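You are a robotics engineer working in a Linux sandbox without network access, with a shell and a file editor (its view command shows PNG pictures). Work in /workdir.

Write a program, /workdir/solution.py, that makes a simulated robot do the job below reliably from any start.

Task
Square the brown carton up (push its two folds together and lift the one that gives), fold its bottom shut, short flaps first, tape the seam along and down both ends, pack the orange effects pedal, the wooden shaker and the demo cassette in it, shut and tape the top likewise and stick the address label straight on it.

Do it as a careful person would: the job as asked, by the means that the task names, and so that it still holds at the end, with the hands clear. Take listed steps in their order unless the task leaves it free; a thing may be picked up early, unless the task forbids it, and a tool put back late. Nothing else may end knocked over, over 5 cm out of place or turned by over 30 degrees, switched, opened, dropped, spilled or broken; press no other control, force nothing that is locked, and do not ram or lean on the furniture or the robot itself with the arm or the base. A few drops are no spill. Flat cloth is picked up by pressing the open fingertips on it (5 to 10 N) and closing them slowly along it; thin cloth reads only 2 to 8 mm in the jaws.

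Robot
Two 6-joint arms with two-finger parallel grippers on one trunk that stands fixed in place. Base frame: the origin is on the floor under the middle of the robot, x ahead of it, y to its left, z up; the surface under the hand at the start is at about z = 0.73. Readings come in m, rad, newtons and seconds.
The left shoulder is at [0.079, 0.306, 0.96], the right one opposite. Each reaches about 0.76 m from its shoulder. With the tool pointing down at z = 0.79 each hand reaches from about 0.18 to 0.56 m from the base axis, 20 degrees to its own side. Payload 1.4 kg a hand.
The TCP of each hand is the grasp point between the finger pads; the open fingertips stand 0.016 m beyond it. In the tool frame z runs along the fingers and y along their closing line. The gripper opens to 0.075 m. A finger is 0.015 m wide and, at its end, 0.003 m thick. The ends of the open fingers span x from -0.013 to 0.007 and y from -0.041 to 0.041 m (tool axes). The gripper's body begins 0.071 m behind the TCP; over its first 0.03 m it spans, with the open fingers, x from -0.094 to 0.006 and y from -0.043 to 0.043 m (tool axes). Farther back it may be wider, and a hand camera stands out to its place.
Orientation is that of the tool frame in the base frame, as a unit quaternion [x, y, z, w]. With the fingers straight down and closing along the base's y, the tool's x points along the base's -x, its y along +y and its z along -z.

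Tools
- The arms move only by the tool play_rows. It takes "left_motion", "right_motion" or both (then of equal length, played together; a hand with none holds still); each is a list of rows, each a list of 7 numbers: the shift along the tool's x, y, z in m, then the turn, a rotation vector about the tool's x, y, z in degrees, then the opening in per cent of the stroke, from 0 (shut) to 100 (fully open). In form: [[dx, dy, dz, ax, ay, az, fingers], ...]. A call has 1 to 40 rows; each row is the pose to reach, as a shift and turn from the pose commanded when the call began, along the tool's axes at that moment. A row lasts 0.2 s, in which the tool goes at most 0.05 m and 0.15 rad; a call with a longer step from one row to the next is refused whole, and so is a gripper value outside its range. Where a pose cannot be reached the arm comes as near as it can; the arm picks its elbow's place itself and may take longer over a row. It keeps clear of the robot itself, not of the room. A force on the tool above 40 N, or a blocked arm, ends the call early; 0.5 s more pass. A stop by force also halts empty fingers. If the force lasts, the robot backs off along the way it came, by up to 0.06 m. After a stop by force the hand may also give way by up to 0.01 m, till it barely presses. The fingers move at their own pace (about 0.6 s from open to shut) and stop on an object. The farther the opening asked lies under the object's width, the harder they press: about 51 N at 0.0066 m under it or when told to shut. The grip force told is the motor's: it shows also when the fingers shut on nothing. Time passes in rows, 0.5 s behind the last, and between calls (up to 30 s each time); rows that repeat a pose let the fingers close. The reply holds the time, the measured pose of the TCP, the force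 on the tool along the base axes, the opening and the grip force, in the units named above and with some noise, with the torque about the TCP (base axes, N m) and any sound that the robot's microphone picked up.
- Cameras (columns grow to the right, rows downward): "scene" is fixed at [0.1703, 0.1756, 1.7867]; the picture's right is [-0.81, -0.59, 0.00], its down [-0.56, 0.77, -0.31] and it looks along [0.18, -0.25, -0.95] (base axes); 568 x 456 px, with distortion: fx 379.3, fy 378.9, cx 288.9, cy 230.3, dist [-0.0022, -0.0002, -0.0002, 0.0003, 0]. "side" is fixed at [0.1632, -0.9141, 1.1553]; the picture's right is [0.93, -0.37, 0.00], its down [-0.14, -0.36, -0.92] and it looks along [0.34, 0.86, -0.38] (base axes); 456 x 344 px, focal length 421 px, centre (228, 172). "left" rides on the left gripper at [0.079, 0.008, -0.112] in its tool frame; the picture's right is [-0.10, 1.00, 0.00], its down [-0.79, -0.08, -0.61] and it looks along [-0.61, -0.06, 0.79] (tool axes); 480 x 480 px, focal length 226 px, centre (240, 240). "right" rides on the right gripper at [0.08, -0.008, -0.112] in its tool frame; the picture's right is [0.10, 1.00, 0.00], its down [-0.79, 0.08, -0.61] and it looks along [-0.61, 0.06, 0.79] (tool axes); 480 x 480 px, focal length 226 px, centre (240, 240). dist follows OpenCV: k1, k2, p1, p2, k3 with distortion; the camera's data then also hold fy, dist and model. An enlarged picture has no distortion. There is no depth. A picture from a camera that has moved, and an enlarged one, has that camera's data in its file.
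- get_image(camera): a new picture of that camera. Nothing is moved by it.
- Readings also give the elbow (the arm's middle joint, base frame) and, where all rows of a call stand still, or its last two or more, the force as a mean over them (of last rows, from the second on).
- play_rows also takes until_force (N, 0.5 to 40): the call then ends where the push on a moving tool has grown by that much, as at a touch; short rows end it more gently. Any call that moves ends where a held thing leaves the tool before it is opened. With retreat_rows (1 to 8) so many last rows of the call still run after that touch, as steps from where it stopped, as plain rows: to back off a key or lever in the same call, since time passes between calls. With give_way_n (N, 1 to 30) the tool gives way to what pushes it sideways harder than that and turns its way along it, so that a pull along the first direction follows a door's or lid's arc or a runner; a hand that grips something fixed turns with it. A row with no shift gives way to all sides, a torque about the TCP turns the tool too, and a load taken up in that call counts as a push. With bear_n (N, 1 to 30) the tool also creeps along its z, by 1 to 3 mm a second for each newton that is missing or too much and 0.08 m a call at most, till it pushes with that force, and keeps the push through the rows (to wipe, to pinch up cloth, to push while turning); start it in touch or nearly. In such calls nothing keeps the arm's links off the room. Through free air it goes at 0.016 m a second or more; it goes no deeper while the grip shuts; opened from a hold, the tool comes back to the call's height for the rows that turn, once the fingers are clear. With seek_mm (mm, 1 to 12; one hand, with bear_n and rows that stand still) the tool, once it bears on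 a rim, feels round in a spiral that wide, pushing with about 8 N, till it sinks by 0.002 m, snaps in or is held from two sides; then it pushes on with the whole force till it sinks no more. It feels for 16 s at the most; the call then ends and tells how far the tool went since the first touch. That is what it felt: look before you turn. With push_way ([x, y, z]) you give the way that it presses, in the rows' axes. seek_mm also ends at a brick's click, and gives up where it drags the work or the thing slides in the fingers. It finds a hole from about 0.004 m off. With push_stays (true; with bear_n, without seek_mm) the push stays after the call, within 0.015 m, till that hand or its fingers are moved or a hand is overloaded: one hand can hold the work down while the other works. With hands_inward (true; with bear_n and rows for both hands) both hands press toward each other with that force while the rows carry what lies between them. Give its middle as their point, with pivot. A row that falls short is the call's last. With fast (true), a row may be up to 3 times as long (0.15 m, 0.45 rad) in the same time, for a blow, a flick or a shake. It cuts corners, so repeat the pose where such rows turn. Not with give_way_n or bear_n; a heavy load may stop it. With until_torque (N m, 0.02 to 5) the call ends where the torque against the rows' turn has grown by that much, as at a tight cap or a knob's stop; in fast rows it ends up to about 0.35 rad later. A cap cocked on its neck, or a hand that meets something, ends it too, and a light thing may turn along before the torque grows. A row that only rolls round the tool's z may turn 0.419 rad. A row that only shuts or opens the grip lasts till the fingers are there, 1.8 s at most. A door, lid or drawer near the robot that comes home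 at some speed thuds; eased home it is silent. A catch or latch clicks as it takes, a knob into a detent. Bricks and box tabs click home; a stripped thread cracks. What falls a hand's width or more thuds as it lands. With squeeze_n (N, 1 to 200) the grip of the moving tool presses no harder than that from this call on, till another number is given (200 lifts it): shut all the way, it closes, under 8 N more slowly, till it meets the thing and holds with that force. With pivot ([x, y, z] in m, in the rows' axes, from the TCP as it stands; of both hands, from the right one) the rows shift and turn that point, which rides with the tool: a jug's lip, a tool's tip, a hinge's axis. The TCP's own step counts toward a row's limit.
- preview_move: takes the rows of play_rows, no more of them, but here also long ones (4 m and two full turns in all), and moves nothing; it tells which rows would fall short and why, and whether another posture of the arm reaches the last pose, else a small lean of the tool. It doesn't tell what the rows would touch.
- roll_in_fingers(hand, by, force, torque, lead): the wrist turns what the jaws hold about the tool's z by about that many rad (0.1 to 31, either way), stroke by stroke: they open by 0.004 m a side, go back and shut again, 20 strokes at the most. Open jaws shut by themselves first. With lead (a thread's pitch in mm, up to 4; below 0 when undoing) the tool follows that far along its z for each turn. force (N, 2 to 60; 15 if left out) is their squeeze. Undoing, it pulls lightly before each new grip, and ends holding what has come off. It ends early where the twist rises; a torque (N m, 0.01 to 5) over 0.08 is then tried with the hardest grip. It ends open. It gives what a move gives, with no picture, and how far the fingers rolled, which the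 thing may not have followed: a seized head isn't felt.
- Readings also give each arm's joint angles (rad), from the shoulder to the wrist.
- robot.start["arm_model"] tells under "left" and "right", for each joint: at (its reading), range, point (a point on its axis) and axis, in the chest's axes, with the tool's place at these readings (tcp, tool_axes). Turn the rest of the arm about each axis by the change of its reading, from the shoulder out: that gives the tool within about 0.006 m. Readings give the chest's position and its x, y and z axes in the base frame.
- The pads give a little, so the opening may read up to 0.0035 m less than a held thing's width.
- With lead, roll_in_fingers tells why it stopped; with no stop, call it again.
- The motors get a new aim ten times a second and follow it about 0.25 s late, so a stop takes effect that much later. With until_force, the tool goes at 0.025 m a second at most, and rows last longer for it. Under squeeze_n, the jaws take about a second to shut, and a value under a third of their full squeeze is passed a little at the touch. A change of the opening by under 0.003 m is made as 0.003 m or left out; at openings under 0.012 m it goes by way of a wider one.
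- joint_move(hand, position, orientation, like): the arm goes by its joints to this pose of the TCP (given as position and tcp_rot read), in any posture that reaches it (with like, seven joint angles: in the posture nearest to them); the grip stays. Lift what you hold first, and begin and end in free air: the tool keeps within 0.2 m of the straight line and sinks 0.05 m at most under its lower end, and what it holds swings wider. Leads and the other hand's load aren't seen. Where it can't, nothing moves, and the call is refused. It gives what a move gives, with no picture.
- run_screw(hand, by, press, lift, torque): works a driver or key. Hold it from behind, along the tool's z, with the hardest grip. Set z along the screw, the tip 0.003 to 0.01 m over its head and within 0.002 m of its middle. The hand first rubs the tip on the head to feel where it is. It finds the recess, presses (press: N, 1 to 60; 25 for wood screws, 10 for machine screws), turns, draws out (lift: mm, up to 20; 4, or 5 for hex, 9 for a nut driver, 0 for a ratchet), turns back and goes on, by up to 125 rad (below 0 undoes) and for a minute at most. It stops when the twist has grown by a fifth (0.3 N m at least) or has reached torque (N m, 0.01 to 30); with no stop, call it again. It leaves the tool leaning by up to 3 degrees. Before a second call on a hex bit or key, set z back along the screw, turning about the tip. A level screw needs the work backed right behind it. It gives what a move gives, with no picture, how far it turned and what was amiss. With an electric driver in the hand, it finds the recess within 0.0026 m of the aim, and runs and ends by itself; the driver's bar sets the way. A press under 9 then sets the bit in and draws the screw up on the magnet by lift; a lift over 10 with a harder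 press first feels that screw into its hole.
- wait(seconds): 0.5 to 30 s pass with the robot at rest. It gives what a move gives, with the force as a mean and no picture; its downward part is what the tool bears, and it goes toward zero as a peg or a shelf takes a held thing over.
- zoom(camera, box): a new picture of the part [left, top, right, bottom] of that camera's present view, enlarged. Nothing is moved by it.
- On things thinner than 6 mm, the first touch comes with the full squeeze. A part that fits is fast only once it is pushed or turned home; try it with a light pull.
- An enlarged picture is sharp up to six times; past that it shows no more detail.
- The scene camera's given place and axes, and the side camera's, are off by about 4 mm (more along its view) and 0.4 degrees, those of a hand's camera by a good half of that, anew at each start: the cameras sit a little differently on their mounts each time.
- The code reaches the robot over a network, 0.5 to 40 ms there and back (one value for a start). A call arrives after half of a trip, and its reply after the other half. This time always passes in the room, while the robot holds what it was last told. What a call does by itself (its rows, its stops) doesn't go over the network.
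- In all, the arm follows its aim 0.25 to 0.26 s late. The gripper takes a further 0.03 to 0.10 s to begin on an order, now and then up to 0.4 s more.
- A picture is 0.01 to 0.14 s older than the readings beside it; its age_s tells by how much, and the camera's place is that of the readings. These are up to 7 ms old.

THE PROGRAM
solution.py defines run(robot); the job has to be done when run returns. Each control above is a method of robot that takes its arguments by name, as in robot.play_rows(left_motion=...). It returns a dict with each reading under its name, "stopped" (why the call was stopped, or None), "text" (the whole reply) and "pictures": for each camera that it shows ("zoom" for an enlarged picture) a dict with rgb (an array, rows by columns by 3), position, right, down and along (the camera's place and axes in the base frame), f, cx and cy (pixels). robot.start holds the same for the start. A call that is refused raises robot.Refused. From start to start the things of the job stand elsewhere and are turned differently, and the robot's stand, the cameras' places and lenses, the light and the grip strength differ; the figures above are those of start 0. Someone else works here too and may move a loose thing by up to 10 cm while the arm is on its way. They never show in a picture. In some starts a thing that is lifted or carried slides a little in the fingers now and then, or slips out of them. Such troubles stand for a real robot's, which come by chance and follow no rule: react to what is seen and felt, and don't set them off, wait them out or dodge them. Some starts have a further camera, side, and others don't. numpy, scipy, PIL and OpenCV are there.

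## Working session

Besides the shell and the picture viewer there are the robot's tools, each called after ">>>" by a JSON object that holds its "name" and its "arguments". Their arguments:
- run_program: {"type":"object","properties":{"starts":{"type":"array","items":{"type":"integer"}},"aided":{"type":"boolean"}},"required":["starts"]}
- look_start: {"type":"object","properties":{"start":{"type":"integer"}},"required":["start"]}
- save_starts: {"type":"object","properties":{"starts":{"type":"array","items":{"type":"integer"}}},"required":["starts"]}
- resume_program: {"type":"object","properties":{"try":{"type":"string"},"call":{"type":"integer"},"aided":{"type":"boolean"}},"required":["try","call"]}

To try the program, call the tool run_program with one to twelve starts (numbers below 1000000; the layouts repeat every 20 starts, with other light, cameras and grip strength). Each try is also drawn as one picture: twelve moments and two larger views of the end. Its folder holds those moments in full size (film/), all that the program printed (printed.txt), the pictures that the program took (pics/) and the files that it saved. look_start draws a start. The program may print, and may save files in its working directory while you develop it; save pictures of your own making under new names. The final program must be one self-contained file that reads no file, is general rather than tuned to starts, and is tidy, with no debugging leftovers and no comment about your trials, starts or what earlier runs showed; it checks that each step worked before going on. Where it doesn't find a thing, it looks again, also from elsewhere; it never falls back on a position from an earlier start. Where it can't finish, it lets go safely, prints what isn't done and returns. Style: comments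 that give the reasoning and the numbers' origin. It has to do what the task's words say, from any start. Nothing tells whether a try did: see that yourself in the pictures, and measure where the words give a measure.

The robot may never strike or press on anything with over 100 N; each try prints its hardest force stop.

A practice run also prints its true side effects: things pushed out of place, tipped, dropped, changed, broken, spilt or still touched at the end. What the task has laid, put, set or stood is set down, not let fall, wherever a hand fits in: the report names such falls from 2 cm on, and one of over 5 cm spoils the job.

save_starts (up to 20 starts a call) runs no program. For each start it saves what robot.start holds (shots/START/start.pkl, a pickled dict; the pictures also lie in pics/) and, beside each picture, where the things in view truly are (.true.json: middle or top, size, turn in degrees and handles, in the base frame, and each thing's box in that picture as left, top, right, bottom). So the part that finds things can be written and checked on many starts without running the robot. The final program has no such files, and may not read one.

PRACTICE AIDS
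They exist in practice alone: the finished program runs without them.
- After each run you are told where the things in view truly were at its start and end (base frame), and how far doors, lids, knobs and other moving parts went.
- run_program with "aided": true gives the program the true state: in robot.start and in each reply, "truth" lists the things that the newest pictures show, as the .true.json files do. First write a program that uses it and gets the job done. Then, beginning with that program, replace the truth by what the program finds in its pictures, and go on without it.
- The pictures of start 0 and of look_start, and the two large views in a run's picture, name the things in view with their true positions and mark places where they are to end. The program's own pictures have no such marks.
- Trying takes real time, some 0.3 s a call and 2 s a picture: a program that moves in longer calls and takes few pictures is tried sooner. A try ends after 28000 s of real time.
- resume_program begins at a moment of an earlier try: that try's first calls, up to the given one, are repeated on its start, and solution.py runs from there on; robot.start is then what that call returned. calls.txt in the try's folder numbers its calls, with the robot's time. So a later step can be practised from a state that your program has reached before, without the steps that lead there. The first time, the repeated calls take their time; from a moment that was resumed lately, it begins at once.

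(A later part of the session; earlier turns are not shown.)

```bash
cd /workdir; cat lg.sh; ./lg.sh | cut -c1-260 | tail -150
```

```text
#!/bin/bash
# lg.sh [pattern to drop]: logs of the newest run (all its starts)
n=$(ls -d /workdir/runs/*/ | sort | tail -1 | xargs basename | cut -c1-3)
for d in /workdir/runs/${n}_*; do echo "== $d"; grep -v "${1:- push \| roll \|^places\|^resume}" $d/log.txt | cut -c1-${2:-170}; done
    self.track("lying")
    ~~~~~~~~~~^^^^^^^^^
  File "/workdir/src/h_survey.py", line 111, in track
    raise Failed("the carton does not lie or stand as it should")
a_base.Failed: the carton does not lie or stand as it should

[145 t=232] peek failed th=81  [0.376, -0.223, 0.856] -59 90
== /workdir/runs/088_start3
errors eff [-2. -2.] -0.4 sha [-1. -1.] -0.3 cas [ 2. -0.] 4.4 lab [-2. -2.] -0.4 tap [-2.  2.] -0.8
MARK survey call 100 t=106 real 107
[101 t=106] track 0.99 [  0.423  -0.185 -89.99 ] 88 [0. 0. 0. 0.] | true th=-819  [0.425, -0.185, 0.732] -90 0 
arrange 20 1.0 -0.8 [1.0, 1.0, 1.0, 1.0, 1.0]
shift effects pedal right 4.11 [0.4634 0.057  8.632 ] [  0.46   0.06 -15.  ]
confirm effects pedal 0.85 [6.2 6.5 0.2]
shift effects pedal right 4.12 [0.4635 0.057  8.3154] [  0.46   0.06 -15.  ]
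confirm effects pedal 0.84 [5.6 6.5 0.7]
shift effects pedal right 4.11 [0.4635 0.057  8.3196] [  0.46   0.06 -15.  ]
confirm effects pedal 0.85 [ 6.4  6.  -0.5]
shift effects pedal right 4.12 [0.4633 0.0571 8.5112] [  0.46   0.06 -15.  ]
confirm effects pedal 0.85 [ 6.8  6.6 -0.7]
 File "/workdir/src/j_handle.py", line 159, in arrange
    self.put_aside(thing, keep_off)
    ~~~~~~~~~~~~~~^^^^^^^^^^^^^^^^^
  File "/workdir/src/j_handle.py", line 307, in put_aside
    self.shift(thing, frames, self.nearness(thing, frames) + np.clip(3 * self.handiness(thing, frames, uses(thing)), 0, 1.5))
    ~~~~~~~~~~^^^^^^^^^^^^^^^^^^^^^^^^^^^^^^^^^^^^^^^^^^^^^^^^^^^^^^^^^^^^^^^^^^^^^^^^^^^^^^^^^^^^^^^^^^^^^^^^^^^^^^^^^^^^^^^
  File "/workdir/src/j_handle.py", line 268, in shift
    raise Failed(f"the {thing.name} could not be moved")
a_base.Failed: the effects pedal could not be moved

[133 t=164] peek failed th=2  [0.425, -0.185, 0.732] -90 0
== /workdir/runs/088_start5
errors eff [0. 0.] -0.1 sha [-0.  0.] -0.1 cas [-2.  1.] 0.7 lab [-1. -0.] -0.1 tap [-1.  3.] -0.8
MARK survey call 66 t=84 real 76
[67 t=84] track 0.99 [  0.474  -0.084 -90.075] 88 [0. 0. 0. 0.] | true th=-819  [0.475, -0.085, 0.732] -90 0 
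arrange 4 0.35 1.08 [1.0, 1.0, 1.0, 1.0, 1.0]
spread -0.022 [ 1.   0.6 -1. ] [ 1.   0.9 -1. ] 0.03 -0.04
confirm carton 0.75 [-1.4  1.1  0.2]
landed left -0.0011 [-0.111 -0.021  0.002]
landed right -0.0 [ 0.264 -0.024  0.004]
[86 t=122] peek 40 th=46  [0.477, -0.083, 0.732] -90 0
[93 t=133] peek 104 th=110  [0.431, -0.118, 0.733] -89 1
[100 t=144] peek over th=135  [0.44, -0.107, 0.732] -89 0
[105 t=153] track 0.98 [  0.44   -0.114 -89.135] 87 [0. 0. 0. 0.] | true th=87  [0.44, -0.114, 0.732] -89 0 err [ 0. -0. -0.] -0.1
errors eff [0. 0.] -0.1 sha [-0.  0.] -0.1 cas [-2.  1.] 0.7 lab [-1. -0.] -0.1 tap [-1.  3.] -0.8
MARK square call 106 t=155 real 71
arrange 239 0.89 1.51 [1.0, 1.0, 1.0, 1.0, 0.94, 0.89]
stand [  0.46  -0.2  -54.  ] 1 -20 0.0 14
[116 t=190] track 0.98 [  0.466  -0.178 -53.625] 73 [0. 0. 0. 0.] | true th=74  [0.395, -0.206, 0.856] -53 90 err [-1.  2.  0.] -0.6
MARK stand call 117 t=191 real 36
arrange 32 0.2 0.81 [1.0, 0.79, 0.26, 0.2, 0.46, 0.25]
fold 1 right [-1.   30.   -0.01]
[133 t=212] track 0.96 [  0.462  -0.144 -57.375] 77 [ 0. 10.  0.  0.] | true th=77 rbf=13 [0.39, -0.171, 0.856] -57 90 err [-0.  2.  0.] -0.4
arrange 25 0.33 1.06 [1.0, 0.72, 0.33, 0.34, 0.63, 0.39]
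fold 1 right [-1.    20.    -0.025]
[151 t=237] track 0.98 [  0.468  -0.108 -63.461] 84 [ 0. 47.  0.  0.] | true th=85 rbf=35 [0.396, -0.137, 0.856] -63 90 err [0. 2. 1.] -0.5
arrange 26 0.4 1.12 [1.0, 0.76, 0.45, 0.45, 0.85, 0.4]
fold 1 right [-1.   20.   -0.01]
[163 t=253]  tuck 0.0308 w 33.5/34.1 [-0. -0.  5.] 31.0 th=87 rbf=136 [0.397, -0.138, 0.856] -65 90
[168 t=260] track 0.99 [  0.473  -0.112 -64.174] 87 [ 0. 74.  0.  0.] | true th=87 rbf=76 [0.402, -0.143, 0.856] -64 90 err [-0.  2.  1.] -0.2
arrange 52 0.45 1.16 [1.0, 0.95, 0.89, 0.9, 0.99, 0.45]
fold 0 right [  1.    -10.      0.025]
[184 t=282]   !! stopped in row 1 (right hand): the held thing left the tool; the commanded pose is now the measured one
[185 t=283]  tuck 0.0363 w 10.1/10.7 [-0.  0.  0.] 36.0 th=87 lbf=169 rbf=76 [0.402, -0.147, 0.856] -65 90
[190 t=289]   !! ['right hand out of reach, approached as far as the arm can: row 7 (row 7: joint 4 at its end (1 is at the shoulder); short by 0.006 m and 0.0 rad)']
resync right 0.02 0.01
[192 t=292] track 0.92 [  0.468  -0.11  -67.054] 88 [90. 74.  0.  0.] | true th=87 lbf=118 rbf=76 [0.396, -0.138, 0.856] -67 90 err [1. 0. 1.] -0.1
[196 t=297] track 0.93 [  0.468  -0.11  -67.007] 87 [90. 74.  0.  0.] | true th=87 rbf=76 [0.396, -0.138, 0.856] -67 90 err [0. 2. 1.] -0.0
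arrange 21 1.0 1.6 [1.0, 1.0, 1.0, 1.0, 1.0, 1.0]
fold 2 left [-1.   50.   -0.08]
arrange 392 0.53 1.22 [0.53, 0.56]
[202 t=310] peek short held [-0. -2. -1.] [ 0.1336  0.3148 -0.9397] th=87 lbf=93 rbf=94 [0.397, -0.139, 0.856] -67 90
[220 t=338] track 0.99 [  0.47   -0.11  -67.677] 87 [90. 74. 49.  0.] | true th=88 fbf=48 lbf=93 rbf=85 [0.398, -0.137, 0.856] -68 90 err [-0.  1.  1.] 0.3
arrange 125 0.41 1.13 [1.0, 0.92, 0.41, 0.46, 0.68, 0.68]
fold 3 left [  1.   -20.     0.08]
[236 t=363] track 0.98 [  0.461  -0.114 -68.761] 89 [90. 74. 49. 49.] | true th=89 bbf=48 fbf=46 lbf=93 rbf=88 ftf=2 [0.39, -0.142, 0.856] -69 90 err [-1.  1.  1.] 0.2
arrange 17 1.0 1.6 [1.0, 1.0, 1.0, 1.0]
drag [  0.4614  -0.1145 -68.7614] [  0.48  -0.2  -46.  ] 3 1 0
[245 t=383] track 0.99 [  0.474  -0.2   -46.248] 90 [90. 74. 49. 49.] | true th=89 bbf=47 fbf=49 lbf=93 rbf=88 ftf=2 [0.419, -0.254, 0.856] -46 90 err [-0.  1.  1.] -0.2
MARK close1 call 246 t=388 real 158
arrange 0 1.0 1.6 [1.0, 1.0, 1.0, 1.0, 1.0, 1.0, 1.0]
shift tape gun right 3.93 [ 0.5233 -0.4675  9.2353] [ 0.5  -0.46 60.  ]
confirm tape gun 0.85 [ 5.7 -4.3 -0. ]
[255 t=402] taken tape gun right 0.022 [ 0.26 -0.   -0.97]
confirm tape gun 0.98 [ 2.6 -2.7 -1. ]
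[271 t=428]   !! stopped in row 6 (right hand): the held thing left the tool; the commanded pose is now the measured one
confirm tape gun 0.98 [ 3.3 -1.6 -0.8]
[283 t=445] taken tape gun right 0.022 [ 0.26  0.   -0.97]
holder 0.74
[287 t=464]   !! stopped in row 22 (left hand): the arm was blocked (hand on something outside); the commanded pose is now the 
[288 t=464] peek held [-0.0154 -0.0002  0.198 ] [-1.8  0.4  3.2] th=89 bbf=72 fbf=72 lbf=93 rbf=89 [0.419, -0.254, 0.856] -46 90
[293 t=474] peek leg th=87 bbf=70 fbf=72 lbf=93 rbf=89 [0.367, -0.204, 0.856] -45 90
Traceback (most recent call last):
  File "/workdir/t/dbg.py", line 79, in stages
    try: s(b)
         ~^^^
  File "/workdir/src/m_tape.py", line 92, in seal
    self.tape()
    ~~~~~~~~~^^
  File "/workdir/src/m_tape.py", line 126, in tape
    self.first_end(top)
    ~~~~~~~~~~~~~~^^^^^
  File "/workdir/src/m_tape.py", line 186, in first_end
    raise Failed("the roller does not stay on the carton's top")
a_base.Failed: the roller does not stay on the carton's top

[304 t=490] peek failed th=87 bbf=68 fbf=71 lbf=93 rbf=89 [0.367, -0.204, 0.856] -45 90
== /workdir/runs/088_start7
errors eff [ 2. -1.] 0.7 sha [ 1. -2.] 0.2 cas [-0. -1.] -0.7 lab [-0. -1.] 0.1 tap [1. 1.] 0.3
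MARK survey call 65 t=90 real 80
[66 t=90] track 1.0 [  0.393  -0.222 -75.352] 88 [0. 0. 0. 0.] | true th=2  [0.393, -0.221, 0.732] -76 0 
arrange 29 0.53 0.42 [1.0, 1.0, 0.64, 1.0, 1.0]
shift tape gun right 2.43 [ 0.4235 -0.5539 -4.6707] [  0.24  -0.6  -60.  ]
confirm tape gun 0.85 [ 6.6 -4.1  0.3]
[73 t=111] taken tape gun right 0.0218 [ 0.26 -0.   -0.97]
spread 0.004 [ 1.   0.3 -1. ] [ 1.   0.9 -1. ] 0.09 0.0
confirm carton 0.54 [ 1.8 -0.3 -0.4]
[88 t=135] track 1.0 [  0.393  -0.221 -75.442] 88 [0. 0. 0. 0.] | true th=2  [0.393, -0.221, 0.732] -76 0 
[89 t=135] track 1.0 [  0.393  -0.221 -75.417] 88 [0. 0. 0. 0.] | true th=2  [0.393, -0.221, 0.732] -76 0 
arrange 29 0.39 1.11 [1.0, 1.0, 0.66, 1.0, 1.0]
spread 0.004 [ 1.   0.3 -1. ] [ 1.   0.9 -1. ] 0.09 0.0
confirm carton 0.53 [ 3.7 -0.5 -0.9]
[93 t=139] track 1.0 [  0.393  -0.221 -75.481] 88 [0. 0. 0. 0.] | true th=2  [0.393, -0.221, 0.732] -76 0 
[94 t=139] track 1.0 [  0.393  -0.221 -75.462] 88 [0. 0. 0. 0.] | true th=2  [0.393, -0.221, 0.732] -76 0 
arrange 29 0.38 1.11 [1.0, 1.0, 0.67, 1.0, 1.0]
spread 0.004 [ 1.   0.3 -1. ] [ 1.   0.9 -1. ] 0.09 0.0
confirm carton 0.53 [ 1.4 -0.9 -0.2]
[98 t=142] track 1.0 [  0.393  -0.221 -75.301] 88 [0. 0. 0. 0.] | true th=2  [0.393, -0.221, 0.732] -76 0 
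[99 t=142] track 1.0 [  0.393  -0.221 -75.33 ] 88 [0. 0. 0. 0.] | true th=2  [0.393, -0.221, 0.732] -76 0 
arrange 29 0.4 1.12 [1.0, 1.0, 0.65, 1.0, 1.0]
spread 0.004 [ 1.   0.3 -1. ] [ 1.   0.9 -1. ] 0.09 0.0
confirm carton 0.54 [ 1.9 -0.6 -0.5]
[103 t=145] track 1.0 [  0.393  -0.221 -75.437] 88 [0. 0. 0. 0.] | true th=2  [0.393, -0.221, 0.732] -76 0 
[104 t=145] track 1.0 [  0.393  -0.222 -75.426] 88 [0. 0. 0. 0.] | true th=2  [0.393, -0.221, 0.732] -76 0 
arrange 29 0.39 1.11 [1.0, 1.0, 0.65, 1.0, 1.0]
spread 0.004 [ 1.   0.3 -1. ] [ 1.   0.9 -1. ] 0.09 0.0
confirm carton 0.53 [ 1.8  0.  -0.6]
[108 t=148] track 1.0 [  0.394  -0.221 -75.445] 88 [0. 0. 0. 0.] | true th=2  [0.393, -0.221, 0.732] -76 0 
Traceback (most recent call last):
  File "/workdir/t/dbg.py", line 79, in stages
    try: s(b)
         ~^^^
  File "/workdir/t/r6.py", line 6, in square
    def square(b): b.reserve((T1,T2)); b.square(); errors(b)
                                       ~~~~~~~~^^
  File "/workdir/src/k_open.py", line 17, in square
    raise Failed("the carton does not open")
a_base.Failed: the carton does not open

[109 t=148] peek failed th=2  
```

```bash
cd /workdir; cat src/k_open.py src/n_turn.py
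```

```text
from j_handle import *

OVERFOLD = 137  # the corners give up to 135 degrees, and from there spring back to about 85


class Opener(Handler):
    """Squares the carton up and stands it on end."""

    def square(self):
        """Open the flat carton to a tube; a harder squeeze is tried if it stays flat."""
        for squeeze in (16, 16, 20, 20, 24):
            self.track()
            if self.spread(squeeze):
                self.track("flat")
                if self.carton.stance == "lying":
                    return
        raise Failed("the carton does not open")

    def spread(self, squeeze):
        """Push the two folds together, lift the right one and swing it over. False if the carton stays flat."""
        carton = self.carton
        # A plan: where along the folds (on the walls: a fingertip would wedge in the slots between the flaps), and how far the tube is slid before it is swung over, so that its left wall
        # has room to swing out and its mouth lies clear of the robot.
        at, slide, ahead = grid((-0.022, 0.004, 0.03), (0.0, 0.03, 0.06, 0.09), (-0.04, 0.0, 0.04, 0.08))
        home, away, u = carton.frame, carton.frame * Pose(xyz(slide, ahead, 0)), carton.frame.R[:, 0]

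        # A hand's style: its lean outward (1 is 45 degrees), its lean forward, and its camera's side.
        def pusher(frame, at, style, out=0.0, up=0.0):
            return frame * by_tip(xyz(-0.108 - out, at, up), xyz(style[0], style[1], -1), xyz(0, style[2], 0))

        def lifter(frame, at, style, angle, out=0.0, up=0.0):
            slope = style[0] + (0.7 - style[0]) * min(angle / 60, 1)
            return frame * by_tip(xyz(0.105 + out + 0.15 * cos(angle), at, up + 0.15 * sin(angle)),
                                  xyz(-slope, style[1], -1), xyz(0, style[2], 0))

        def stations(hand, k, style):
            if hand == "left":
                poses = [pusher(home, at[k], style, 0.006, 0.003), pusher(away[k], at[k], style, 0, 0.01)]
            else:
                poses = [lifter(home, at[k], style, 0, 0.015, 0.004)] + [lifter(away[k], at[k], style, a) for a in (90, OVERFOLD)]
            return [(hand, pose, 0.006, []) for pose in poses]

        styles = np.array(grid((1.0, 0.7), (-0.5, -0.1, 0.3, 0.6, 0.9, 1.3), (-1, 1)))
        fancy = -(1 - styles[0]) - 0.3 * np.abs(styles[1] - 0.45) - 0.15 * (styles[2] > 0)
        chosen = {h: self.styles_for(lambda k, i: stations(h, k, styles[:, i]), len(at), fancy) for h in HANDS}
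        lying = copy.copy(carton)
        lying.stance = "lying"
        tube = np.vstack([panel.balls(0.012) for shear in (100, OVERFOLD) for panel in lying.panels(shear)[::4]]
                         + [panel.balls(0.012) for panel in lying.panels(80)[1::4]])
        k = self.arrange([station for h in HANDS for station in stations(h, slice(None), styles[:, chosen[h]])],
                         fancy[chosen["left"]] + fancy[chosen["right"]] - 5 * np.abs(at - 0.004) - 1.5 * np.hypot(slide, ahead)
                         + 15 * np.minimum(away(0, -RIM - FLAP, 0)[:, 0] - 0.22, 0)
                         + 15 * np.minimum(self.ground.depth(away.p) - 0.09, 0), placed(tube, away))
        log("spread", at[k], styles[:, chosen["left"][k]], styles[:, chosen["right"][k]], slide[k], ahead[k])  #D
        away = away[k]

        def left(frame, *offsets):
            return pusher(frame, at[k], styles[:, chosen["left"][k]], *offsets)

        def right(frame, *offsets):
            return lifter(frame, at[k], styles[:, chosen["right"][k]], *offsets)

        def touch_down(hand, pose, outward):
            """Land beside a fold, and close to it: a leaning fingertip that is slid along the bench digs in."""
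            for _ in range(3):
                self.settle(hand, pose.moved(0.014 * UP))
                height = self.land(hand, pose)
                if height < 0.004:
                    break
                pose = pose.moved(0.006 * outward)
            log("landed", hand, round(height, 4), np.round(home.inv()(self.tip(hand)), 3))  #D
            return height

        # The right fingers stand 6 mm apart: the lower is a skid, the upper seats in the groove between the layers.
        self.reach("left", left(home, 0.003, 0.04), 0.0)
        self.reach("right", right(home, 0, 0.01, 0.04), 0.006)
        if not self.confirm("right", carton):
            return False
        low = 0.003 + touch_down("left", left(home, 0.003, 0.003), -u)
        skid = 0.004 + touch_down("right", right(home, 0, 0.01, 0.004), u)

        def push(force, angle, pose, down=0.0, frame=home, rise=0.0):
            way = u * cos(0.42 * angle) + UP * sin(0.42 * angle)  # from the one fingertip to the other
            hold_down = 0.0 if rise else 0.5 + 0.2 * force
            self.move({"left": self.pressing("left", left(frame, 0, low + rise), force * u - hold_down * UP),
                       "right": self.pressing("right", pose.moved(rise * UP), -force * way - down * UP)},
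                      speed=0.04, spin=15, hold=2)
            log(now(self), "push", force, angle, np.round(home.inv()(self.tip("left")), 3), np.round(home.inv()(self.tip("right")), 3))  #D
            return np.linalg.norm(self.tip("left") - self.tip("right"))

        push(4, 0, right(home, 0, 0.003, skid), 0.5)
        flat = push(10, 0, right(home, 0, 0.003, skid), 1)
        push(squeeze - 3, 0, right(home, 0, 0.003, skid + 0.008), -0.5)
        for angle, share in ((8, 1), (15, 1), (25, 0.8), (40, 0.6)):
            apart = push(share * squeeze, angle, right(home, angle, 0, skid - 0.003))
        peek(self, "40") #D
        # Open to 40 degrees, the folds are 21 mm nearer. Else it has only been tilted, or a finger has slid over its fold.
        if not 0.01 < flat - apart < 0.035 or self.tip("left")[2] > BENCH + 0.015:
            push(5, 20, right(home, 20, 0, skid))
            push(0, 0, right(home, 0, 0.003, skid + 0.005))
            self.glide({"left": left(home, 0.03, 0.05), "right": right(home, 0, 0.03, 0.05)})
            return False
        for angle, force in ((60, 6), (80, 4.5), (92, 4)):
            push(force, angle, right(home, angle, 0, skid - 0.003))
        if slide[k] or ahead[k]:
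            for frame in (home, away):
                push(4, 92, right(frame, 92), 0, frame, 0.006)
        push(2.5, 102, right(away, 102), 5, away)
        peek(self, "104") #D

        def swing(angle, down, sideways=0.0):
            self.move({"right": self.pressing("right", right(away, angle, 0.002, 0.003), -sideways * u - down * UP)}, speed=0.04, hold=2)
            log(now(self), "push", down, angle, np.round(away.inv()(self.tip("right")), 3), np.round(self.force("right") @ home.R, 1))  #D

        # Past the upright and pressed down at its top edge, the tube stays put without the left hand.
        swing(106, 7, 1.5)
        carton.frame = away
        carton.reshape(stance="lying", shear=OVERFOLD)
        self.glide({"left": [left(away, 0.017, 0.02), left(away, 0.06, 0.1)]})
        self.park("left", self.obstacles(carton), carton.solid()[0].corners())
        for angle, down in ((115, 7), (127, 5), (OVERFOLD, 5)):
            swing(angle, down, 0.3)
        peek(self, "over") #D
        for angle, down in ((120, 1), (105, 0), (88, 0)):
            swing(angle, down)
        self.move({"right": self.cmd["right"].moved(0.05 * u + 0.05 * UP)}, speed=0.05)
        carton.reshape(shear=85)
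        return True

    def stand_up(self, goals, liking):
        """Pinch the upper flap of the lying carton and lift, so that it swings up; set it down at one of `goals`."""
        carton = self.carton
        length, height, bite = carton.depth() + RIM + FLAP, 2 * SHORT * sin(carton.shear) + CARD, 0.024
        # The carton swings about the far edge of its lower wall, which slides on the bench from `start` to `end`.
        start = carton.frame * Pose((0, carton.depth(), 0))
        edge = Pose((2 * SHORT * cos(carton.shear), -length, height - CARD / 2))  # of the upper flap, from there
        shell = np.vstack([block.balls(0.015) for block in carton.blocks]) - (0, carton.depth(), 0, 0)
        # A plan: the goal; the camera's side; the tool's lean along the flap, its place on the flap, and how far
        # short of upright the carton is let go (from 31 degrees short it rocks onto its end).
        goal, side, sway, along, short = grid(np.arange(len(goals.p)), (-1, 1), (-20, 0, 20), (-0.03, 0.0), (0, 7, 14))
        end = (goals * Pose((-SHORT * cos(carton.shear), -height / 2, 0)))[goal]
        axes = turn(vec(0, 1, 0), sway) @ aim(-UP, xyz(side, 0, 0))

        def sliding(share):
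            return flat_pose(*(start.p + share * (end.p - start.p))[:, :2].T,
                             place_of(start)[2] + share * wrap(bearing(end.R[..., 0]) - place_of(start)[2]))

        def tilted(tilt, share):
            return sliding(share) * Pose(R=turn(vec(1, 0, 0), -tilt))

        def pinch(tilt, share, lean, back=0.0):
            """The tool, leaning forward, with the flap's edge between its pads."""
            point = (tilted(tilt, share) * edge)(xyz(along, 0, 0)[:, None])[:, 0]
            return tipped(point, sliding(share).R @ turn(vec(1, 0, 0), lean) @ axes) * Pose((bite - back) * UP)

        stages = [(10, 0.08, 45), (20, 0.2, 45), (32, 0.35, 45), (45, 0.54, 45), (60, 0.75, 30), (74, 0.9, 16), (90 - short, 1, short)]
        poses = [pinch(0, 0, 45, 0.05), pinch(0, 0, 45)] + [pinch(*stage) for stage in stages]
        poses += [pinch(90, 1, short), pinch(90, 1, short, 0.04)]
        swept = np.concatenate([placed(shell, tilted(*stage[:2])) for stage in stages[1::2] + [(90, 1)]], 1)
        k = self.arrange([("right", pose, 0.04, []) for pose in poses[:2] + poses[4::2]],
                         liking[goal] - np.abs(sway) / 100 - 5 * np.abs(along) - short / 70, swept)
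        log("stand", place_of(goals[goal[k]]), side[k], sway[k], along[k], short[k])  #D
        poses = [pose[k] for pose in poses]
        # Coming at 45 degrees, the upper finger takes the flap's face while the lower one passes under its edge.
        raised = bite / 2 * unit(start.R[:, 1] + UP)
        self.reach("right", poses[0].moved(raised), bite + 0.016)
        self.settle("right", poses[1].moved(raised))
        self.move({"right": [0.0]}, hold=6, squeeze_n=10)
        self.move({"right": poses[2:6]}, speed=0.08, spin=25)
        self.move({"right": poses[6:-2]}, speed=0.08, spin=25, squeeze_n=200, hold=1)
        self.move({"right": [0.03] * 3 + poses[-2:]}, speed=0.06)
        carton.frame = goals[goal[k]]
        carton.reshape(stance="standing")
        self.track("lying")
from m_tape import *

# The carton's height with the one end shut, and then with both.
FIRST_TOP, SECOND_TOP = FLAP + 2 * RIM + CARD / 2, 2 * RIM + CARD
# Held between two fingertips under its centre of gravity and a little in front of it, the carton swings over when lifted,
# and hangs 38 degrees short of upright. Their way from there: up, down till its edge is on the bench, and round that edge.
SWING = [vec(0, *point) for point in ((0, 0), (0, 0.02), (0, 0.045), (-0.01, 0.07), (-0.03, 0.045), (-0.02, 0.032),
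                                      (-0.007, 0.015), (0, -0.004))]
PIVOT = vec(0, -0.026, 0.089)
SWING_ROOM = span((-0.108, 0.108), (-0.17, 0.1), (0.02, 0.27))


class Turner(Taper):
    """Chooses where the carton is worked on, brings it there and turns it over."""

    def work_room(self, frames, tops):
        """The stations that matter most for the choice of a work place, and the balls swept there."""
        stations, swept = [], [placed(self.footprint().balls(0.02), frames)]
        for top in tops:
            own, balls = self.strip_room(frames, top)
            stations += own + [("left", holding(frames, top + rise, 55), 0.06, []) for rise in (0, 0.06)]
            swept.append(balls)
        if FIRST_TOP in tops:
            swept.append(placed(SWING_ROOM.balls(0.02), frames))
        return stations, np.concatenate(swept, -2)

    @staticmethod
    def footprint():
        """The standing carton, with room for the shift that turning it over brings."""
        return span((-0.108, 0.108), (-0.13, 0.08), (0, FIRST_TOP))

    def work_places(self, tops, frames=None):
        """Frames for the standing carton, the best first, and their worth for closing it at these heights."""
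        frames = frames or flat_pose(*grid(np.arange(0.38, 0.53, 0.02), np.arange(-0.32, -0.07, 0.02), np.arange(-70, -45, 4)))
        worth, ease = self.judge(*self.work_room(frames, tops))
        worth += 15 * np.minimum(self.ground.depth(frames(self.footprint().corners()[::2] * 0.8)).min(-1), 0)
        # Of equally good places, those in the middle of what the arms can do leave the most room for error.
        worth -= 2 * np.linalg.norm(frames.p[:, :2] - (0.45, -0.2), axis=1) + np.abs(bearing(frames.R[..., 0]) + 57) / 100
        order = np.argsort(-worth)[:300]
        frames, worth, ease = frames[order], worth[order], ease[order]
        styles = np.array([(0.06, -45, 65, -60), (0.06, -45, 65, -30), (0.03, -45, 65, -60), (0.085, -45, 65, -45), (0.085, -30, 65, -30)], float).T
        worth += comfort(np.min([ease] + [self.anchors(frames, top, styles)[1] for top in tops], 0)) - comfort(ease)
        order = np.argsort(-worth)[:24]
        log("places", np.round(place_of(frames[order[0]]), 3), np.round(worth[order[[0, -1]]], 2))  #D
        return frames[order], worth[order]

    def reserve(self, tops):
        """Keep the best work place free of loose things from now on."""
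        stations, swept = self.work_room(self.work_places(tops)[0][:1], tops)
        self.zone = [self.room_for(stations, 0, swept)]

    def bring_to_work(self, tops):
        """Slide the carton back if it has strayed to where the gun can't follow it."""
        for _ in range(3):
            here = self.work_places(tops, Pose.stack([self.carton.frame]))[1][0]
            frames, worth = self.work_places(tops)
            if here > min(worth[0] - 0.35, 0.9):
                return
            self.drag(frames, worth)

    def turn_over(self):
        """Turn the carton from its open end onto the taped one."""
        carton = self.carton
        taped = np.median(self.seam_contrast(), 0)
        for pivot in PIVOT - np.outer((0, 0.004, 0.01, 0.018), (0, 1, 0)):
            self.swing(pivot)
            carton.reshape(sealed=True, flaps=np.zeros(4))
            self.track("lying")
            self.stand((SECOND_TOP,))
            # The two ends have the same outline; only the tape tells them apart.
            if np.linalg.norm(np.median(self.seam_contrast(), 0) - taped) > 0.6 * np.linalg.norm(taped):
                return
            carton.reshape(sealed=False, flaps=np.full(4, 90.0))
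        raise Failed("the carton does not turn over")

    def stand(self, tops):
        for _ in range(3):
            if self.carton.stance == "lying":
                self.stand_up(*self.work_places(tops))
        if self.carton.stance == "lying":
            raise Failed("the carton does not stand up")

    def swing(self, pivot):
        carton = self.carton
        frame, u = carton.frame, carton.frame.R[:, 0]
        # The carton turns between the hands, so they keep outside the planes of its end walls.
        slab = [span((-0.108, 0.108), (-0.2, 0.115), (-0.05, 0.3)).within(frame)]
        axes = {h: frame.R @ turn(vec(0, 1, 0), SIDE[h] * 90) @ orientations(60) for h in HANDS}

        def tool(hand, style, k, gap=0.0):
            return tipped(frame(pivot + SWING[k]) + SIDE[hand] * (LONG + CARD / 2 + gap) * u, axes[hand][style])

        def stations(hand, style):
            return [(hand, tool(hand, style, k, gap), 0.0, slab) for k, gap in ((0, 0.03), (0, 0), (3, 0))]

        style = {h: self.styles_for(lambda _, i: stations(h, i), 1, 0.5 * np.abs(axes[h][..., 2] @ u)) for h in HANDS}
        self.arrange([station for h in HANDS for station in stations(h, style[h])], 0.0, placed(SWING_ROOM.balls(0.02), frame)[None])
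        style = {h: style[h][0] for h in HANDS}
        log("swing", [np.round(axes[h][style[h]][:, 2] @ frame.R, 2) for h in HANDS])  #D

        def squeezing(hand, k, force=5.0):
            """Enough to bear the carton's 1 N, and too little to keep it from swinging."""
            return self.pressing(hand, tool(hand, style[hand], k), -SIDE[hand] * force * u + 0.5 * UP)

        for h in HANDS:
            self.reach(h, tool(h, style[h], 1, 0.03), 0.0)
        self.move({h: [tool(h, style[h], 0, 0.012), squeezing(h, 0, 2), squeezing(h, 0)] for h in HANDS}, speed=0.04, hold=2)
        peek(self, "swing " + " ".join(f"{np.round(1000 * frame.inv()(self.tip(h)))} {np.round(self.force(h) @ frame.R)}" for h in HANDS))  #D
        self.move({h: [squeezing(h, k) for k in (1, 2, 3)] for h in HANDS}, speed=0.04, hold=12)
        peek(self, "hangs")  #D
        self.move({h: [squeezing(h, k) for k in range(4, len(SWING))] for h in HANDS}, speed=0.03, hold=2)
        peek(self, "down")  #D
        self.move({h: [tool(h, style[h], -1), tool(h, style[h], 1, 0.03)] for h in HANDS}, speed=0.05)
        carton.frame = frame * Pose((0, 2 * pivot[1], 0))
        for h in HANDS:
            self.park(h, self.obstacles(), np.vstack(carton.shape()))
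```

```bash
cd /workdir; cat src/l_fold.py
```

```text
from k_open import *

# How far each flap is folded. A short one that springs back to under 82 degrees wedges the long ones, so the left one is
# tucked right in. The things in the carton leave the right one no room for that: it is held down instead.
FOLDS = (165, 133, 91, 91)
# The stages of a fold: the flap's angle, the tool's lean, how far from the hinge the fingertip is, and the push in N.
# The creases give at 0.27 and 0.39 N m, as measured with the arm; the pushes are a little above what that takes.
SHORT_FOLD = ((0, 55, 0.051, 5), (12, 55, 0.051, 10), (25, 55, 0.051, 7), (40, 55, 0.051, 5), (55, 55, 0.051, 4.5),
              (72, 42, 0.048, 5.5), (87, 22, 0.048, 5.5), (100, 3, 0.048, 5.5))
LONG_FOLD = ((0, 55, 0.053, 7), (12, 55, 0.053, 13.5), (25, 55, 0.053, 11.5), (40, 52, 0.055, 8), (55, 45, 0.057, 7),
             (68, 28, 0.06, 8), (80, 12, 0.06, 7), (91, 0, 0.06, 9))


def sprung(angle):
    """Where a flap springs back to from this angle, as measured on pictures."""
    return np.clip(0.59 * (angle - 8), 0, 90)


def stretch(camera, forward):
    """A finger is a wedge of 42 degrees. Leaning along a flap's edge, it is crossed by that so many times farther back."""
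    return np.maximum(cos(42) / cos(np.minimum(42 + camera * forward, 85)), 1 / cos(forward))


def ploughing(flap, side, camera, forward, along):
    """The stages (angle, tool, opening, downward push, where that acts) of folding a flap with one hand.

    A sideways push would slide the light carton away. So the hand comes from over the carton, and the slope of a finger
    ploughs the flap's edge inward with a force that points mostly down; later the fingertip presses on its face.
    A short flap has to go far past the level: there the other finger backs the wall, and the jaws squeeze the two.
    """
    upright = turn(flap.out, forward) @ aim(-UP, np.multiply.outer(camera, flap.along))
    shift, wide, stages = np.multiply.outer(along, flap.along), 0.07 * (side < 2), []

    def add(angle, tip, lean, opening, push, at):
        tool = tipped(tip + shift + flap.normal(lean) * opening / 2, turn(flap.along, -lean) @ upright)
        stages.append((angle, tool, opening, push, at + shift))

    for angle, lean, radius, push in SHORT_FOLD if wide else LONG_FOLD:
        if angle < 60:
            # Farther back the finger thickens fast, which adds to its slope.
            back = np.minimum((FLAP - radius) * stretch(camera, forward), 0.035)
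            thick, overlap = np.interp(back, (0.012, 0.024, 0.052), (0.005, 0.007, 0.02)), back / stretch(camera, forward)
            at, lean = flap.point(angle, FLAP, CARD / 2), lean - np.interp(thick, (0.007, 0.012), (0, 8))
            tip = at - overlap[..., None] * flap.direction(lean) + thick[..., None] * flap.normal(lean)
        else:
            tip = at = flap.point(angle, radius, 0.003)
        add(angle, tip, lean, wide, push, at)
    for angle in np.arange(117, FOLDS[side] + 1, 16):
        at = flap.point(angle, np.interp(angle, (100, 165), (0.048, 0.038)), CARD / 2)
        opening = (flap.hinge - at) @ flap.out + np.interp(angle, (100, 135), (0.022, 0.002))
        add(angle, at, 0, opening, 1 + 6.3 * sin(angle), at)
    return stages


class Folder(Opener):
    """Folds the flaps of the standing carton."""

    def close(self):
        """Fold the four flaps in, the short ones first."""
        for side in (1, 0, 2, 3):
            for _ in range(3):
                done = self.fold(side)
                self.track()
                if done:
                    break
            else:
                raise Failed("a flap does not fold")

    def plan_fold(self, side):
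        """The hand that has the more room to fold a flap, its stages, and the room that these take."""
        carton = self.carton
        if side < 2:
            styles = grid((-1, 1), np.arange(-30, 31, 10), (-0.04, -0.025, -0.01, 0.01, 0.025, 0.04))
            others = carton.parts([k for k in range(4, 8) if k != 4 + side])
        else:
            styles = grid((-1, 1), np.arange(-60, 61, 10), np.arange(-0.08, 0.081 if side == 3 else -0.03, 0.02))
            others = carton.parts([9 - side]) + [carton.body()]
        styles = np.array(styles)[:, stretch(*styles[:2]) < 2.1]
        stages, plans = ploughing(carton.flap(side), side, *styles), []
        for h in HANDS[:1] if side == 2 else HANDS:
            stations = [(h, stages[i][1], stages[i][2], others) for i in (0, 3, 4, 5, 7, -1)]
            liking = 0.25 * np.minimum(self.arm[h].strength(stages[1][1]) - stages[1][3] - 0.5, 0)
            liking -= 3 * np.abs(styles[2]) + 0.5 * stretch(*styles[:2])
            plans.append(((self.judge(stations)[0] + liking).max(), h, stations, liking))
        _, hand, stations, liking = max(plans)
        k = self.arrange(stations, liking)
        log("fold", side, hand, styles[:, k])  #D
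        return hand, ploughing(carton.flap(side), side, *styles[:, k]), self.room_for(stations, k)

    def fold(self, side):
        """Fold one flap in, from wherever it stands. False if it doesn't come along."""
        carton, flap = self.carton, self.carton.flap(side)
        hand, stages, room = self.plan_fold(side)
        if side == 2:
            self.hold_short(Cloud("left arm", np.vstack([guard_balls(self.arm[hand], self.pressing(hand, tool, -push * UP))
                                                         for _, tool, _, push, _ in stages])), room)
        else:
            self.make_way(hand, room)
        first = max(k for k, stage in enumerate(stages) if stage[0] <= carton.flaps[side])
        self.reach(hand, stages[first][1].moved(0.04 * UP + 0.01 * flap.out), stages[0][2])
        self.move({hand: stages[first][1]}, speed=0.08)
        reached = first
        while reached < len(stages) and self.plough(hand, flap, *stages[reached]):
            reached += 1
        done = reached == len(stages) and (side > 1 or self.tuck(hand, flap, FOLDS[side]))
        if done:
            for _, tool, self.grip[hand], _, _ in stages[-2:6:-1] if side < 2 else stages[6:4:-1]:
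                self.move({hand: tool}, speed=0.06)
        rise = 0.1 * UP if side < 2 or not done else flap.point(45, 0.055, 0.03) - flap.point(68, 0.06)
        self.move({hand: [self.pose(hand), self.pose(hand).moved(rise)]}, speed=0.08)
        if side == 2:
            self.move({"right": self.cmd["right"].moved(0.09 * UP)}, speed=0.1)
        carton.flaps[side] = max(carton.flaps[side], sprung(stages[reached - (1 if done else 2)][0]) * (reached > 1))
        carton.reshape()
        return done

    def plough(self, hand, flap, angle, tool, opening, push, at):
        """One stage of a fold. False if the flap doesn't come along, or the finger has slipped off it.

        The carton slides under a sideways push of 0.3 of its load. A hand that lags adds to that push, so it is
        made to catch up by a greater load.
        """
        self.grip[hand], slant = opening, np.interp(angle, (0, 12, 25, 55, 68, 90), (0.05, 0.19, 0.14, 0.11, 0.18, 0))
        for push in np.minimum(push + vec(0, 2, 4), self.arm[hand].strength(tool)):
            stopped = self.move({hand: self.arm[hand].pushing(tool, (-push * (UP + slant * flap.out), at))},
                                speed=0.08, spin=25, hold=1)
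            behind, high = (self.pose(hand).p - tool.p) @ np.column_stack([flap.out, UP])
            log(now(self), f" push {angle} {push:.0f} {1000 * behind:.0f} {1000 * high:.0f} w {1000 * self.width(hand):.0f}/{1000 * opening:.0f}", np.round(self.force(hand) @ self.carton.frame.R), carton_truth(self))  #D
            if stopped and "blocked" in stopped:
                return False
            if not 0 < angle < 95 or high + min(behind, 0.01) < 0.005:
                break
        return -0.03 < high < (0.011 if angle < 100 else 0.025)

    def tuck(self, hand, flap, angle):
        """Squeeze a short flap on to this angle. The pad's friction on the wall keeps the hand higher than was asked."""
        depth = (flap.hinge - self.tip(hand))[2]
        opening = depth * np.tan((180 - angle) * DEG) + 0.001
        for _ in range(2):
            self.move({hand: [opening]}, hold=2)
        log(now(self), f" tuck {depth:.4f} w {1000 * self.width(hand):.1f}/{1000 * opening:.1f}", np.round(self.force(hand) @ self.carton.frame.R), np.round(1000 * (flap.hinge - self.tip(hand))[2]), carton_truth(self))  #D
        return depth > 0.012 and self.width(hand) < opening + 0.003

    def hold_short(self, *keep_off):
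        """Hold the right short flap down with the right hand, near the far wall, where the near flap doesn't come."""
        carton, flap = self.carton, self.carton.flap(1)
        flaps = [panel for angle in (0, 30, 60, 90) for panel in carton.parts([6], flaps=np.full(4, angle))] + carton.parts([7])
        poses = tipped(flap.point(93, 0.042, CARD / 2) + 0.038 * flap.along, orientations(40))
        k = self.arrange([("right", pose, 0.0, flaps + [carton.body()]) for pose in (poses, poses.moved(0.09 * UP))],
                         np.minimum(clearance(guard_balls(self.arm["right"], poses), keep_off) / 0.01, 2) - poses.R[:, 2, 2])
        self.make_way("right", self.room_for([("right", poses, 0.0, [])], k))
        self.reach("right", poses[k].moved(0.09 * UP), 0.0)
        self.settle("right", poses[k].moved(0.025 * UP))
        self.move({"right": self.pressing("right", poses[k], -2 * UP)}, speed=0.05, hold=1)
        peek(self, f"short held {np.round(1000 * (self.pose('right').p - poses[k].p) @ carton.frame.R)} {poses[k].R[:, 2] @ carton.frame.R}")  #D

    def make_way(self, hand, room):
        """Park the other hand if it is near the room that this one needs."""
        other = HANDS[hand == "left"]
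        if clearance(arm_balls(self.arm[other], self.joints(other), self.carried(other)), [room]) < 0.06:
            self.park(other, self.obstacles() + [room])

    def drag(self, goals, liking):
        """Pinch a long flap and slide the standing carton to one of these frames."""
        carton = self.carton
        goal, side, camera, forward = grid(np.arange(len(goals.p)), (2, 3), (-1, 1), (-30, -15, 0, 15, 30))
        flaps = [carton.flap(k, Pose()) for k in range(4)]
        tools = Pose.stack([tipped(flaps[k].point(carton.flaps[k], FLAP - 0.02),
                                   turn(flaps[k].along, -carton.flaps[k]) @ turn(flaps[k].out, lean) @ aim(-UP, way * flaps[k].along))
                            for k, way, lean in zip(side, camera, forward)])
        start, end, back = carton.frame * tools, goals[goal] * tools, Pose(-0.05 * UP)
        k = self.arrange([("right", pose, 0.024, []) for pose in (start * back, start, end, end * back)],
                         liking[goal] - np.abs(forward) / 200, placed(carton.blocks[0].balls(0.015), goals[goal]))
        log("drag", place_of(carton.frame), place_of(goals[goal[k]]), side[k], camera[k], forward[k])  #D
        self.reach("right", start[k] * back, 0.024)
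        self.settle("right", start[k])
        self.move({"right": [0.0]}, hold=3, squeeze_n=200)
        way = [carton.frame.toward(goals[goal[k]], share) * tools[k] for share in (0.25, 0.5, 0.75, 1)]
        self.move({"right": way}, speed=0.06, spin=20, hold=2)
        self.move({"right": [0.024] * 3 + [end[k] * back]}, speed=0.08)
        carton.frame = goals[goal[k]]
        self.track()
```

```bash
cd /workdir; cat src/m_tape.py
```

```text
from l_fold import *

ROLLER, ROLLER_RADIUS = vec(0.1415, -0.05, 0.029), 0.012  # the roller's middle, in the gun's frame
END = LONG + CARD / 2 + ROLLER_RADIUS  # from the carton's middle to that of a roller on an end wall
LEG = 0.062  # how far down the ends the roller goes; the tape stops about 15 mm short of that
STICK = 6.0  # N on the roller: the tape sticks where it is rolled on with about 4, and the joints' friction takes up to 2
ANCHOR = 13.0  # N on the carton's top keep it from sliding under that, at a friction of 0.3 both above and below
SIDE = {"left": -1, "right": 1}


def strip(top):
    """The roller's place along the seam and over the top, and the gun's pitch, at the turning points of a strip.

    The tape wraps the roller on one side only, so the gun has to pitch forward as it goes round the carton. On a high
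    carton it pitches further, which keeps its handle under the left arm. At 39 degrees its blade meets the last wall.
    """
    return ((-END - 0.02, -0.055, -10), (-END, 0.012, -10), (0.04, 0.012, 25),
            (END, 0.012, np.interp(top, (0.105, 0.179), (62, 78))), (END, -LEG, 50), (END, -LEG, 33), (END + 0.03, -LEG, 45))


def gun_at(frame, top, along, up, pitch):
    """The gun's frame with its roller over the seam, which it follows from right to left."""
    return frame * Pose((-along, 0, top + up), aim(vec(0, -1, 0), vec(sin(pitch), 0, -cos(pitch)))) * Pose(-ROLLER)


def leaning(azimuth, lean, roll):
    """Tool axes that lean from straight down toward an azimuth; at roll 0 the camera is underneath."""
    return aim(heading(azimuth) * sin(lean)[..., None] - UP * cos(lean)[..., None], -UP) @ turn(UP, roll)


def holding(frame, top, lean, yaw=0.0):
    """The open left hand with one fingertip on each long flap."""
    return frame * tipped(xyz(-0.03, 0, top), leaning(yaw + 0 * lean, lean, 0))


def least_gap(some, others):
    """The gap between two sets of balls, for each of a stack of them."""
    a, b = some[..., :3], others[..., :3]
    square = dot(a, a)[..., None] + dot(b, b)[..., None, :] - 2 * a @ b.swapaxes(-1, -2)
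    return (np.sqrt(np.abs(square)) - some[..., 3, None] - others[..., None, :, 3]).min((-1, -2))


def tape_contrast(picture, middles, across):
    """How much redder and how much lighter a strip is at these points than beside it; 1 is the least that tape shows.

    Tape goes 0.7 of the step from card's colour to its roll's, or shines where it mirrors a lamp. Bare card differs
    by under 0.05 in both. Places that the robot hides are left out.
    """
    pixels = picture.view.pixel((middles[:, None] + np.outer((-0.012, 0.012, -0.042, 0.042), across)).reshape(-1, 3))
    tint, light = log_colour(picture.view.rgb)
    step = vec(*TINTS["tape"]) - TINTS["card"]
    images = (tint @ step / (step @ step) / 0.2, light / 0.12)
    contrast = np.column_stack([sample(image, pixels).reshape(-1, 4) @ vec(1, 1, -1, -1) / 2 for image in images])
    log("tape", np.round(contrast.T, 1).tolist())  #D
    return contrast[sample(picture.hidden * 1.0, pixels).reshape(-1, 4).max(1) == 0]


class Taper(Folder):
    """Tapes the seam with the tape gun."""

    def strip_room(self, frames, top):
        """The right hand's stations for a strip, and the balls that the gun goes through."""
        guns = [gun_at(frames, top, *point) for point in strip(top)]
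        balls = np.vstack([block.balls(0.025) for block in self.things["tape gun"].blocks])
        return ([("right", gun * gun_grasp(True), 0.024, []) for gun in guns], np.concatenate([placed(balls, gun) for gun in guns], -2))

    def anchors(self, frames, top, styles):
        """For each frame: the left hand pressing on the far flap, past the gun at the left end; and its ease."""
        left, right = self.arm["left"], self.arm["right"]
        guns = [gun_at(frames, top, *point) for point in strip(top)[3:6]]
        balls = np.vstack([block.balls(0.02) for block in self.things["tape gun"].blocks])
        swept = np.concatenate([placed(balls, gun) for gun in guns], -2)
        passing = np.concatenate([guard_balls(right, right.pushing(gun * gun_grasp(True), (GUN_WEIGHT * UP, gun(GUN_MIDDLE)), (force, gun(ROLLER))))
                                  for gun, force in zip(guns, (-STICK * UP, STICK * frames.R[..., 0], STICK * frames.R[..., 0]))], -2)
        lid = span((-LONG, LONG), (-SHORT, SHORT), (0, top))
        poses, eases = [], []
        for along, *angles in zip(*styles):
            tool = tipped(vec(-along, 0.04, top), leaning(*angles))
            pose = frames * tool
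            room = np.minimum(least_gap(arm_balls(left, left.solve(pose)[0], hand_balls(0.0))[:, 16:], swept),
                              least_gap(guard_balls(left, self.pressing("left", pose, -ANCHOR * UP)), passing))
            poses.append(pose)
            # Pressed down near its corner, the carton would swing round that.
            eases.append(np.minimum(self.ease("left", pose, self.fixed(), (), 0.0), room / 0.03) - 10 * max(along - 0.06, 0)
                         - (clearance(placed(hand_balls(0.0)[8:], tool), [lid]) < 0.001))
        best = np.argmax(eases, 0), np.arange(len(frames.p))
        return Pose.stack(poses)[best], np.array(eases)[best]

    def seal(self):
        """Tape the seam, and once more if there are bare places."""
        for _ in range(3):
            self.tape()
            self.track()
            if self.taped():
                return
        raise Failed("the tape does not cover the seam")

    def seam_contrast(self):
        seam = self.carton.frame(xyz(np.linspace(-0.097, 0.097, 17), 0, self.carton.top()))
        across = self.carton.frame.R[:, 1]
        sides = np.vstack([seam + 0.045 * across, seam - 0.045 * across])
        self.clear_view(sides, self.obstacles())
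        return tape_contrast(self.look("scene", sides), seam, across)

    def taped(self):
        """Whether there is tape on the whole seam, and 45 mm down both ends."""
        frame, contrasts = self.carton.frame, [self.seam_contrast()]
        for hand, side in SIDE.items():
            leg = frame(xyz(side * (LONG + CARD / 2), 0, self.carton.top() - vec(0.015, 0.025, 0.035, 0.045)))
            self.face(hand, leg.mean(0), side * frame.R[:, 0])
            contrasts.append(tape_contrast(self.look(hand), leg, frame.R[:, 1]))
            self.park(hand, self.obstacles(), np.vstack(self.carton.shape()))
        return np.abs(np.vstack(contrasts)).max(1).min(initial=9) > 1

    def tape(self):
        carton = self.carton
        top = carton.top()
        stations, swept = self.strip_room(Pose.stack([carton.frame]), top)
        self.arrange(stations, 0.0, swept)
        self.park("left", self.obstacles())
        self.fetch(self.things["tape gun"], uses(self.things["tape gun"]))
        rest, tool = self.last_seen, self.held["right"][1]
        self.travel("right", self.bearing_load("right", gun_at(carton.frame, top, -END - 0.04, 0, -10) * tool), self.obstacles(), 0.15)
        self.check_hold("right")
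        self.hold_shut(top)
        self.first_end(top)
        # The tape keeps the flaps shut from here on, and the roller's own pressure keeps the carton in its place.
        self.lift_off("left", -0.5 * carton.frame.R[:, 0])
        self.move({"left": [0.0]})
        self.park("left", self.obstacles() + [Cloud("gun", swept[0])])
        self.second_end(top)
        self.lift_off("left")
        self.park("left", self.obstacles(), np.vstack(carton.shape()))
        self.put("right", rest)

    def lift_off(self, hand, aside=0.0):
        now = self.pose(hand)
        self.move({hand: [now, now.moved(0.04 * (UP + aside))]}, speed=0.07)

    def hold_shut(self, top):
        """Press both long flaps down with the left hand; its 16 N also keep the carton from sliding."""
        carton = self.carton
        lean, yaw = grid(np.arange(20, 66, 5), np.arange(-30, 31, 10))
        poses = holding(carton.frame, top, lean, yaw)
        ease = self.rate([("left", poses.moved(rise * UP), 0.06, [carton.body()]) for rise in (0, 0.06)], self.obstacles(carton)[1:])
        pose = poses[int((ease - np.abs(yaw) / 100 - np.abs(lean - 40) / 200).argmax())]
        log("holder", round(ease.max(), 2))  #D
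        self.reach("left", pose.moved(0.08 * UP), 0.06)
        self.move({"left": [pose.moved(0.045 * UP), self.pressing("left", pose.moved(0.02 * UP), -9 * UP),
                            self.pressing("left", pose, -16 * UP)]}, speed=0.06, hold=2)
        peek(self, f"held {carton.frame.inv()(self.tip('left'))} {self.force('left')}")  #D
        carton.flaps[2:] = 90
        carton.reshape()

    def roller(self, top):
        """Where the roller is: along the seam, and over the top."""
        x, _, z = self.carton.frame.inv()((self.pose("right") * self.held["right"][1].inv())(ROLLER))
        return -x, z - top

    def roll(self, top, along, up, pitch, forward=0.0, down=0.0, hold=1):
        """Bring the roller to a place and have it push there with these forces; returns where it has got to."""
        frame, tool = self.carton.frame, self.held["right"][1]
        gun = gun_at(frame, top, along, up, pitch)
        command = self.bearing_load("right", gun * tool, (-forward * frame.R[:, 0] - down * UP, gun(ROLLER)))
        self.move({"right": command}, speed=0.04, spin=15, hold=hold)
        self.check_hold("right")
        log(now(self), "roll", np.round([along * 1000, up * 1000, pitch, forward, down]), np.round(1000 * frame.inv()((self.pose("right") * tool.inv())(ROLLER)) * (-1, 1, 1) - (0, 0, 1000 * top)), np.round((self.force("right") + 4.3 * UP) @ frame.R))  #D
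        return self.roller(top)

    def first_end(self, top):
        """Roll the tape up the right end and onto the top."""
        self.roll(top, *strip(top)[0])
        wall = self.roll(top, -END + 0.002, -LEG, -10, 2.5, hold=2)[0]
        self.roll(top, wall, -LEG, -10, STICK)
        self.roll(top, wall, 0, -10, STICK)
        peek(self, "leg", self.carton.frame(LONG, 0, top - 0.03), 0.09)  #D
        # Under pressure the roller would snap over the edge and run on loose, so it is set down anew just behind it.
        self.roll(top, wall, 0.004, -10, 0, hold=0)
        for along in wall + vec(0.02, 0.025, 0.03):
            self.roll(top, along - 0.008, 0.024, -10, hold=0)
            self.roll(top, along, 0.018, -10, hold=0)
            level = self.roll(top, along, ROLLER_RADIUS, -10, 0.1, STICK + 1)[1]
            if level > 0.003:
                break
        else:
            raise Failed("the roller does not stay on the carton's top")
        self.roll(top, -0.04, level, -8, 0.6, STICK + 1, hold=2)
        peek(self, "first end", self.carton.frame(LONG, 0, top - 0.03), 0.09)  #D

    def second_end(self, top):
        """Roll on along the seam and down the left end, and cut the tape."""
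        level, steep, u = self.roller(top)[1], strip(top)[3][2], self.carton.frame.R[:, 0]
        for along, pitch in ((0.02, 15), (0.05, 35), (0.07, 55), (0.085, steep)):
            along, level = self.roll(top, along, level, pitch, 0.6, STICK + 1, hold=2)
        peek(self, "top")  #D
        # A push on the wall would shove the carton away, so the left hand pins it down and pulls against that.
        styles = grid((0.03, 0.045, 0.06, 0.075, 0.09), np.arange(-60, -14, 15), (55, 65), np.arange(-90, 1, 30))
        poses, ease = self.anchors(Pose.stack([self.carton.frame]), top, styles)
        log("anchor", np.round(ease, 2), self.carton.frame.inv()(poses[0](0, 0, TIP)))  #D
        self.travel("left", poses[0].moved(0.025 * UP), self.obstacles())
        self.move({"left": [poses[0], self.pressing("left", poses[0], -ANCHOR * UP - 2.5 * u)]}, speed=0.08, hold=1)
        peek(self, f"anchor {self.carton.frame.inv()(self.tip('left'))} {self.force('left')}")  #D
        for along in along + np.arange(0.006, 0.08, 0.006):
            wall, up = self.roll(top, along, level, steep, 0.6, STICK if along < LONG else 4)
            if up < level - 0.008:
                break
        else:
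            raise Failed("the roller does not find the carton's far edge")
        level -= ROLLER_RADIUS
        wall = self.roll(top, wall, level - 0.009, steep, -1.5)[0]
        for down, pitch in ((0.009, steep), (0.035, (steep + 50) / 2), (LEG, 50)):
            self.roll(top, wall, level - down, pitch, -STICK, 0.6)
        peek(self, f"second end {self.carton.frame.inv()(self.tip('left'))} {self.force('left')}")  #D
        wall, up = self.roller(top)
        for pitch in (42, 33):
            self.roll(top, wall, up, pitch, -3, hold=2)
        self.roll(top, wall + 0.035, up, 45)
        peek(self, "cut")  #D
```

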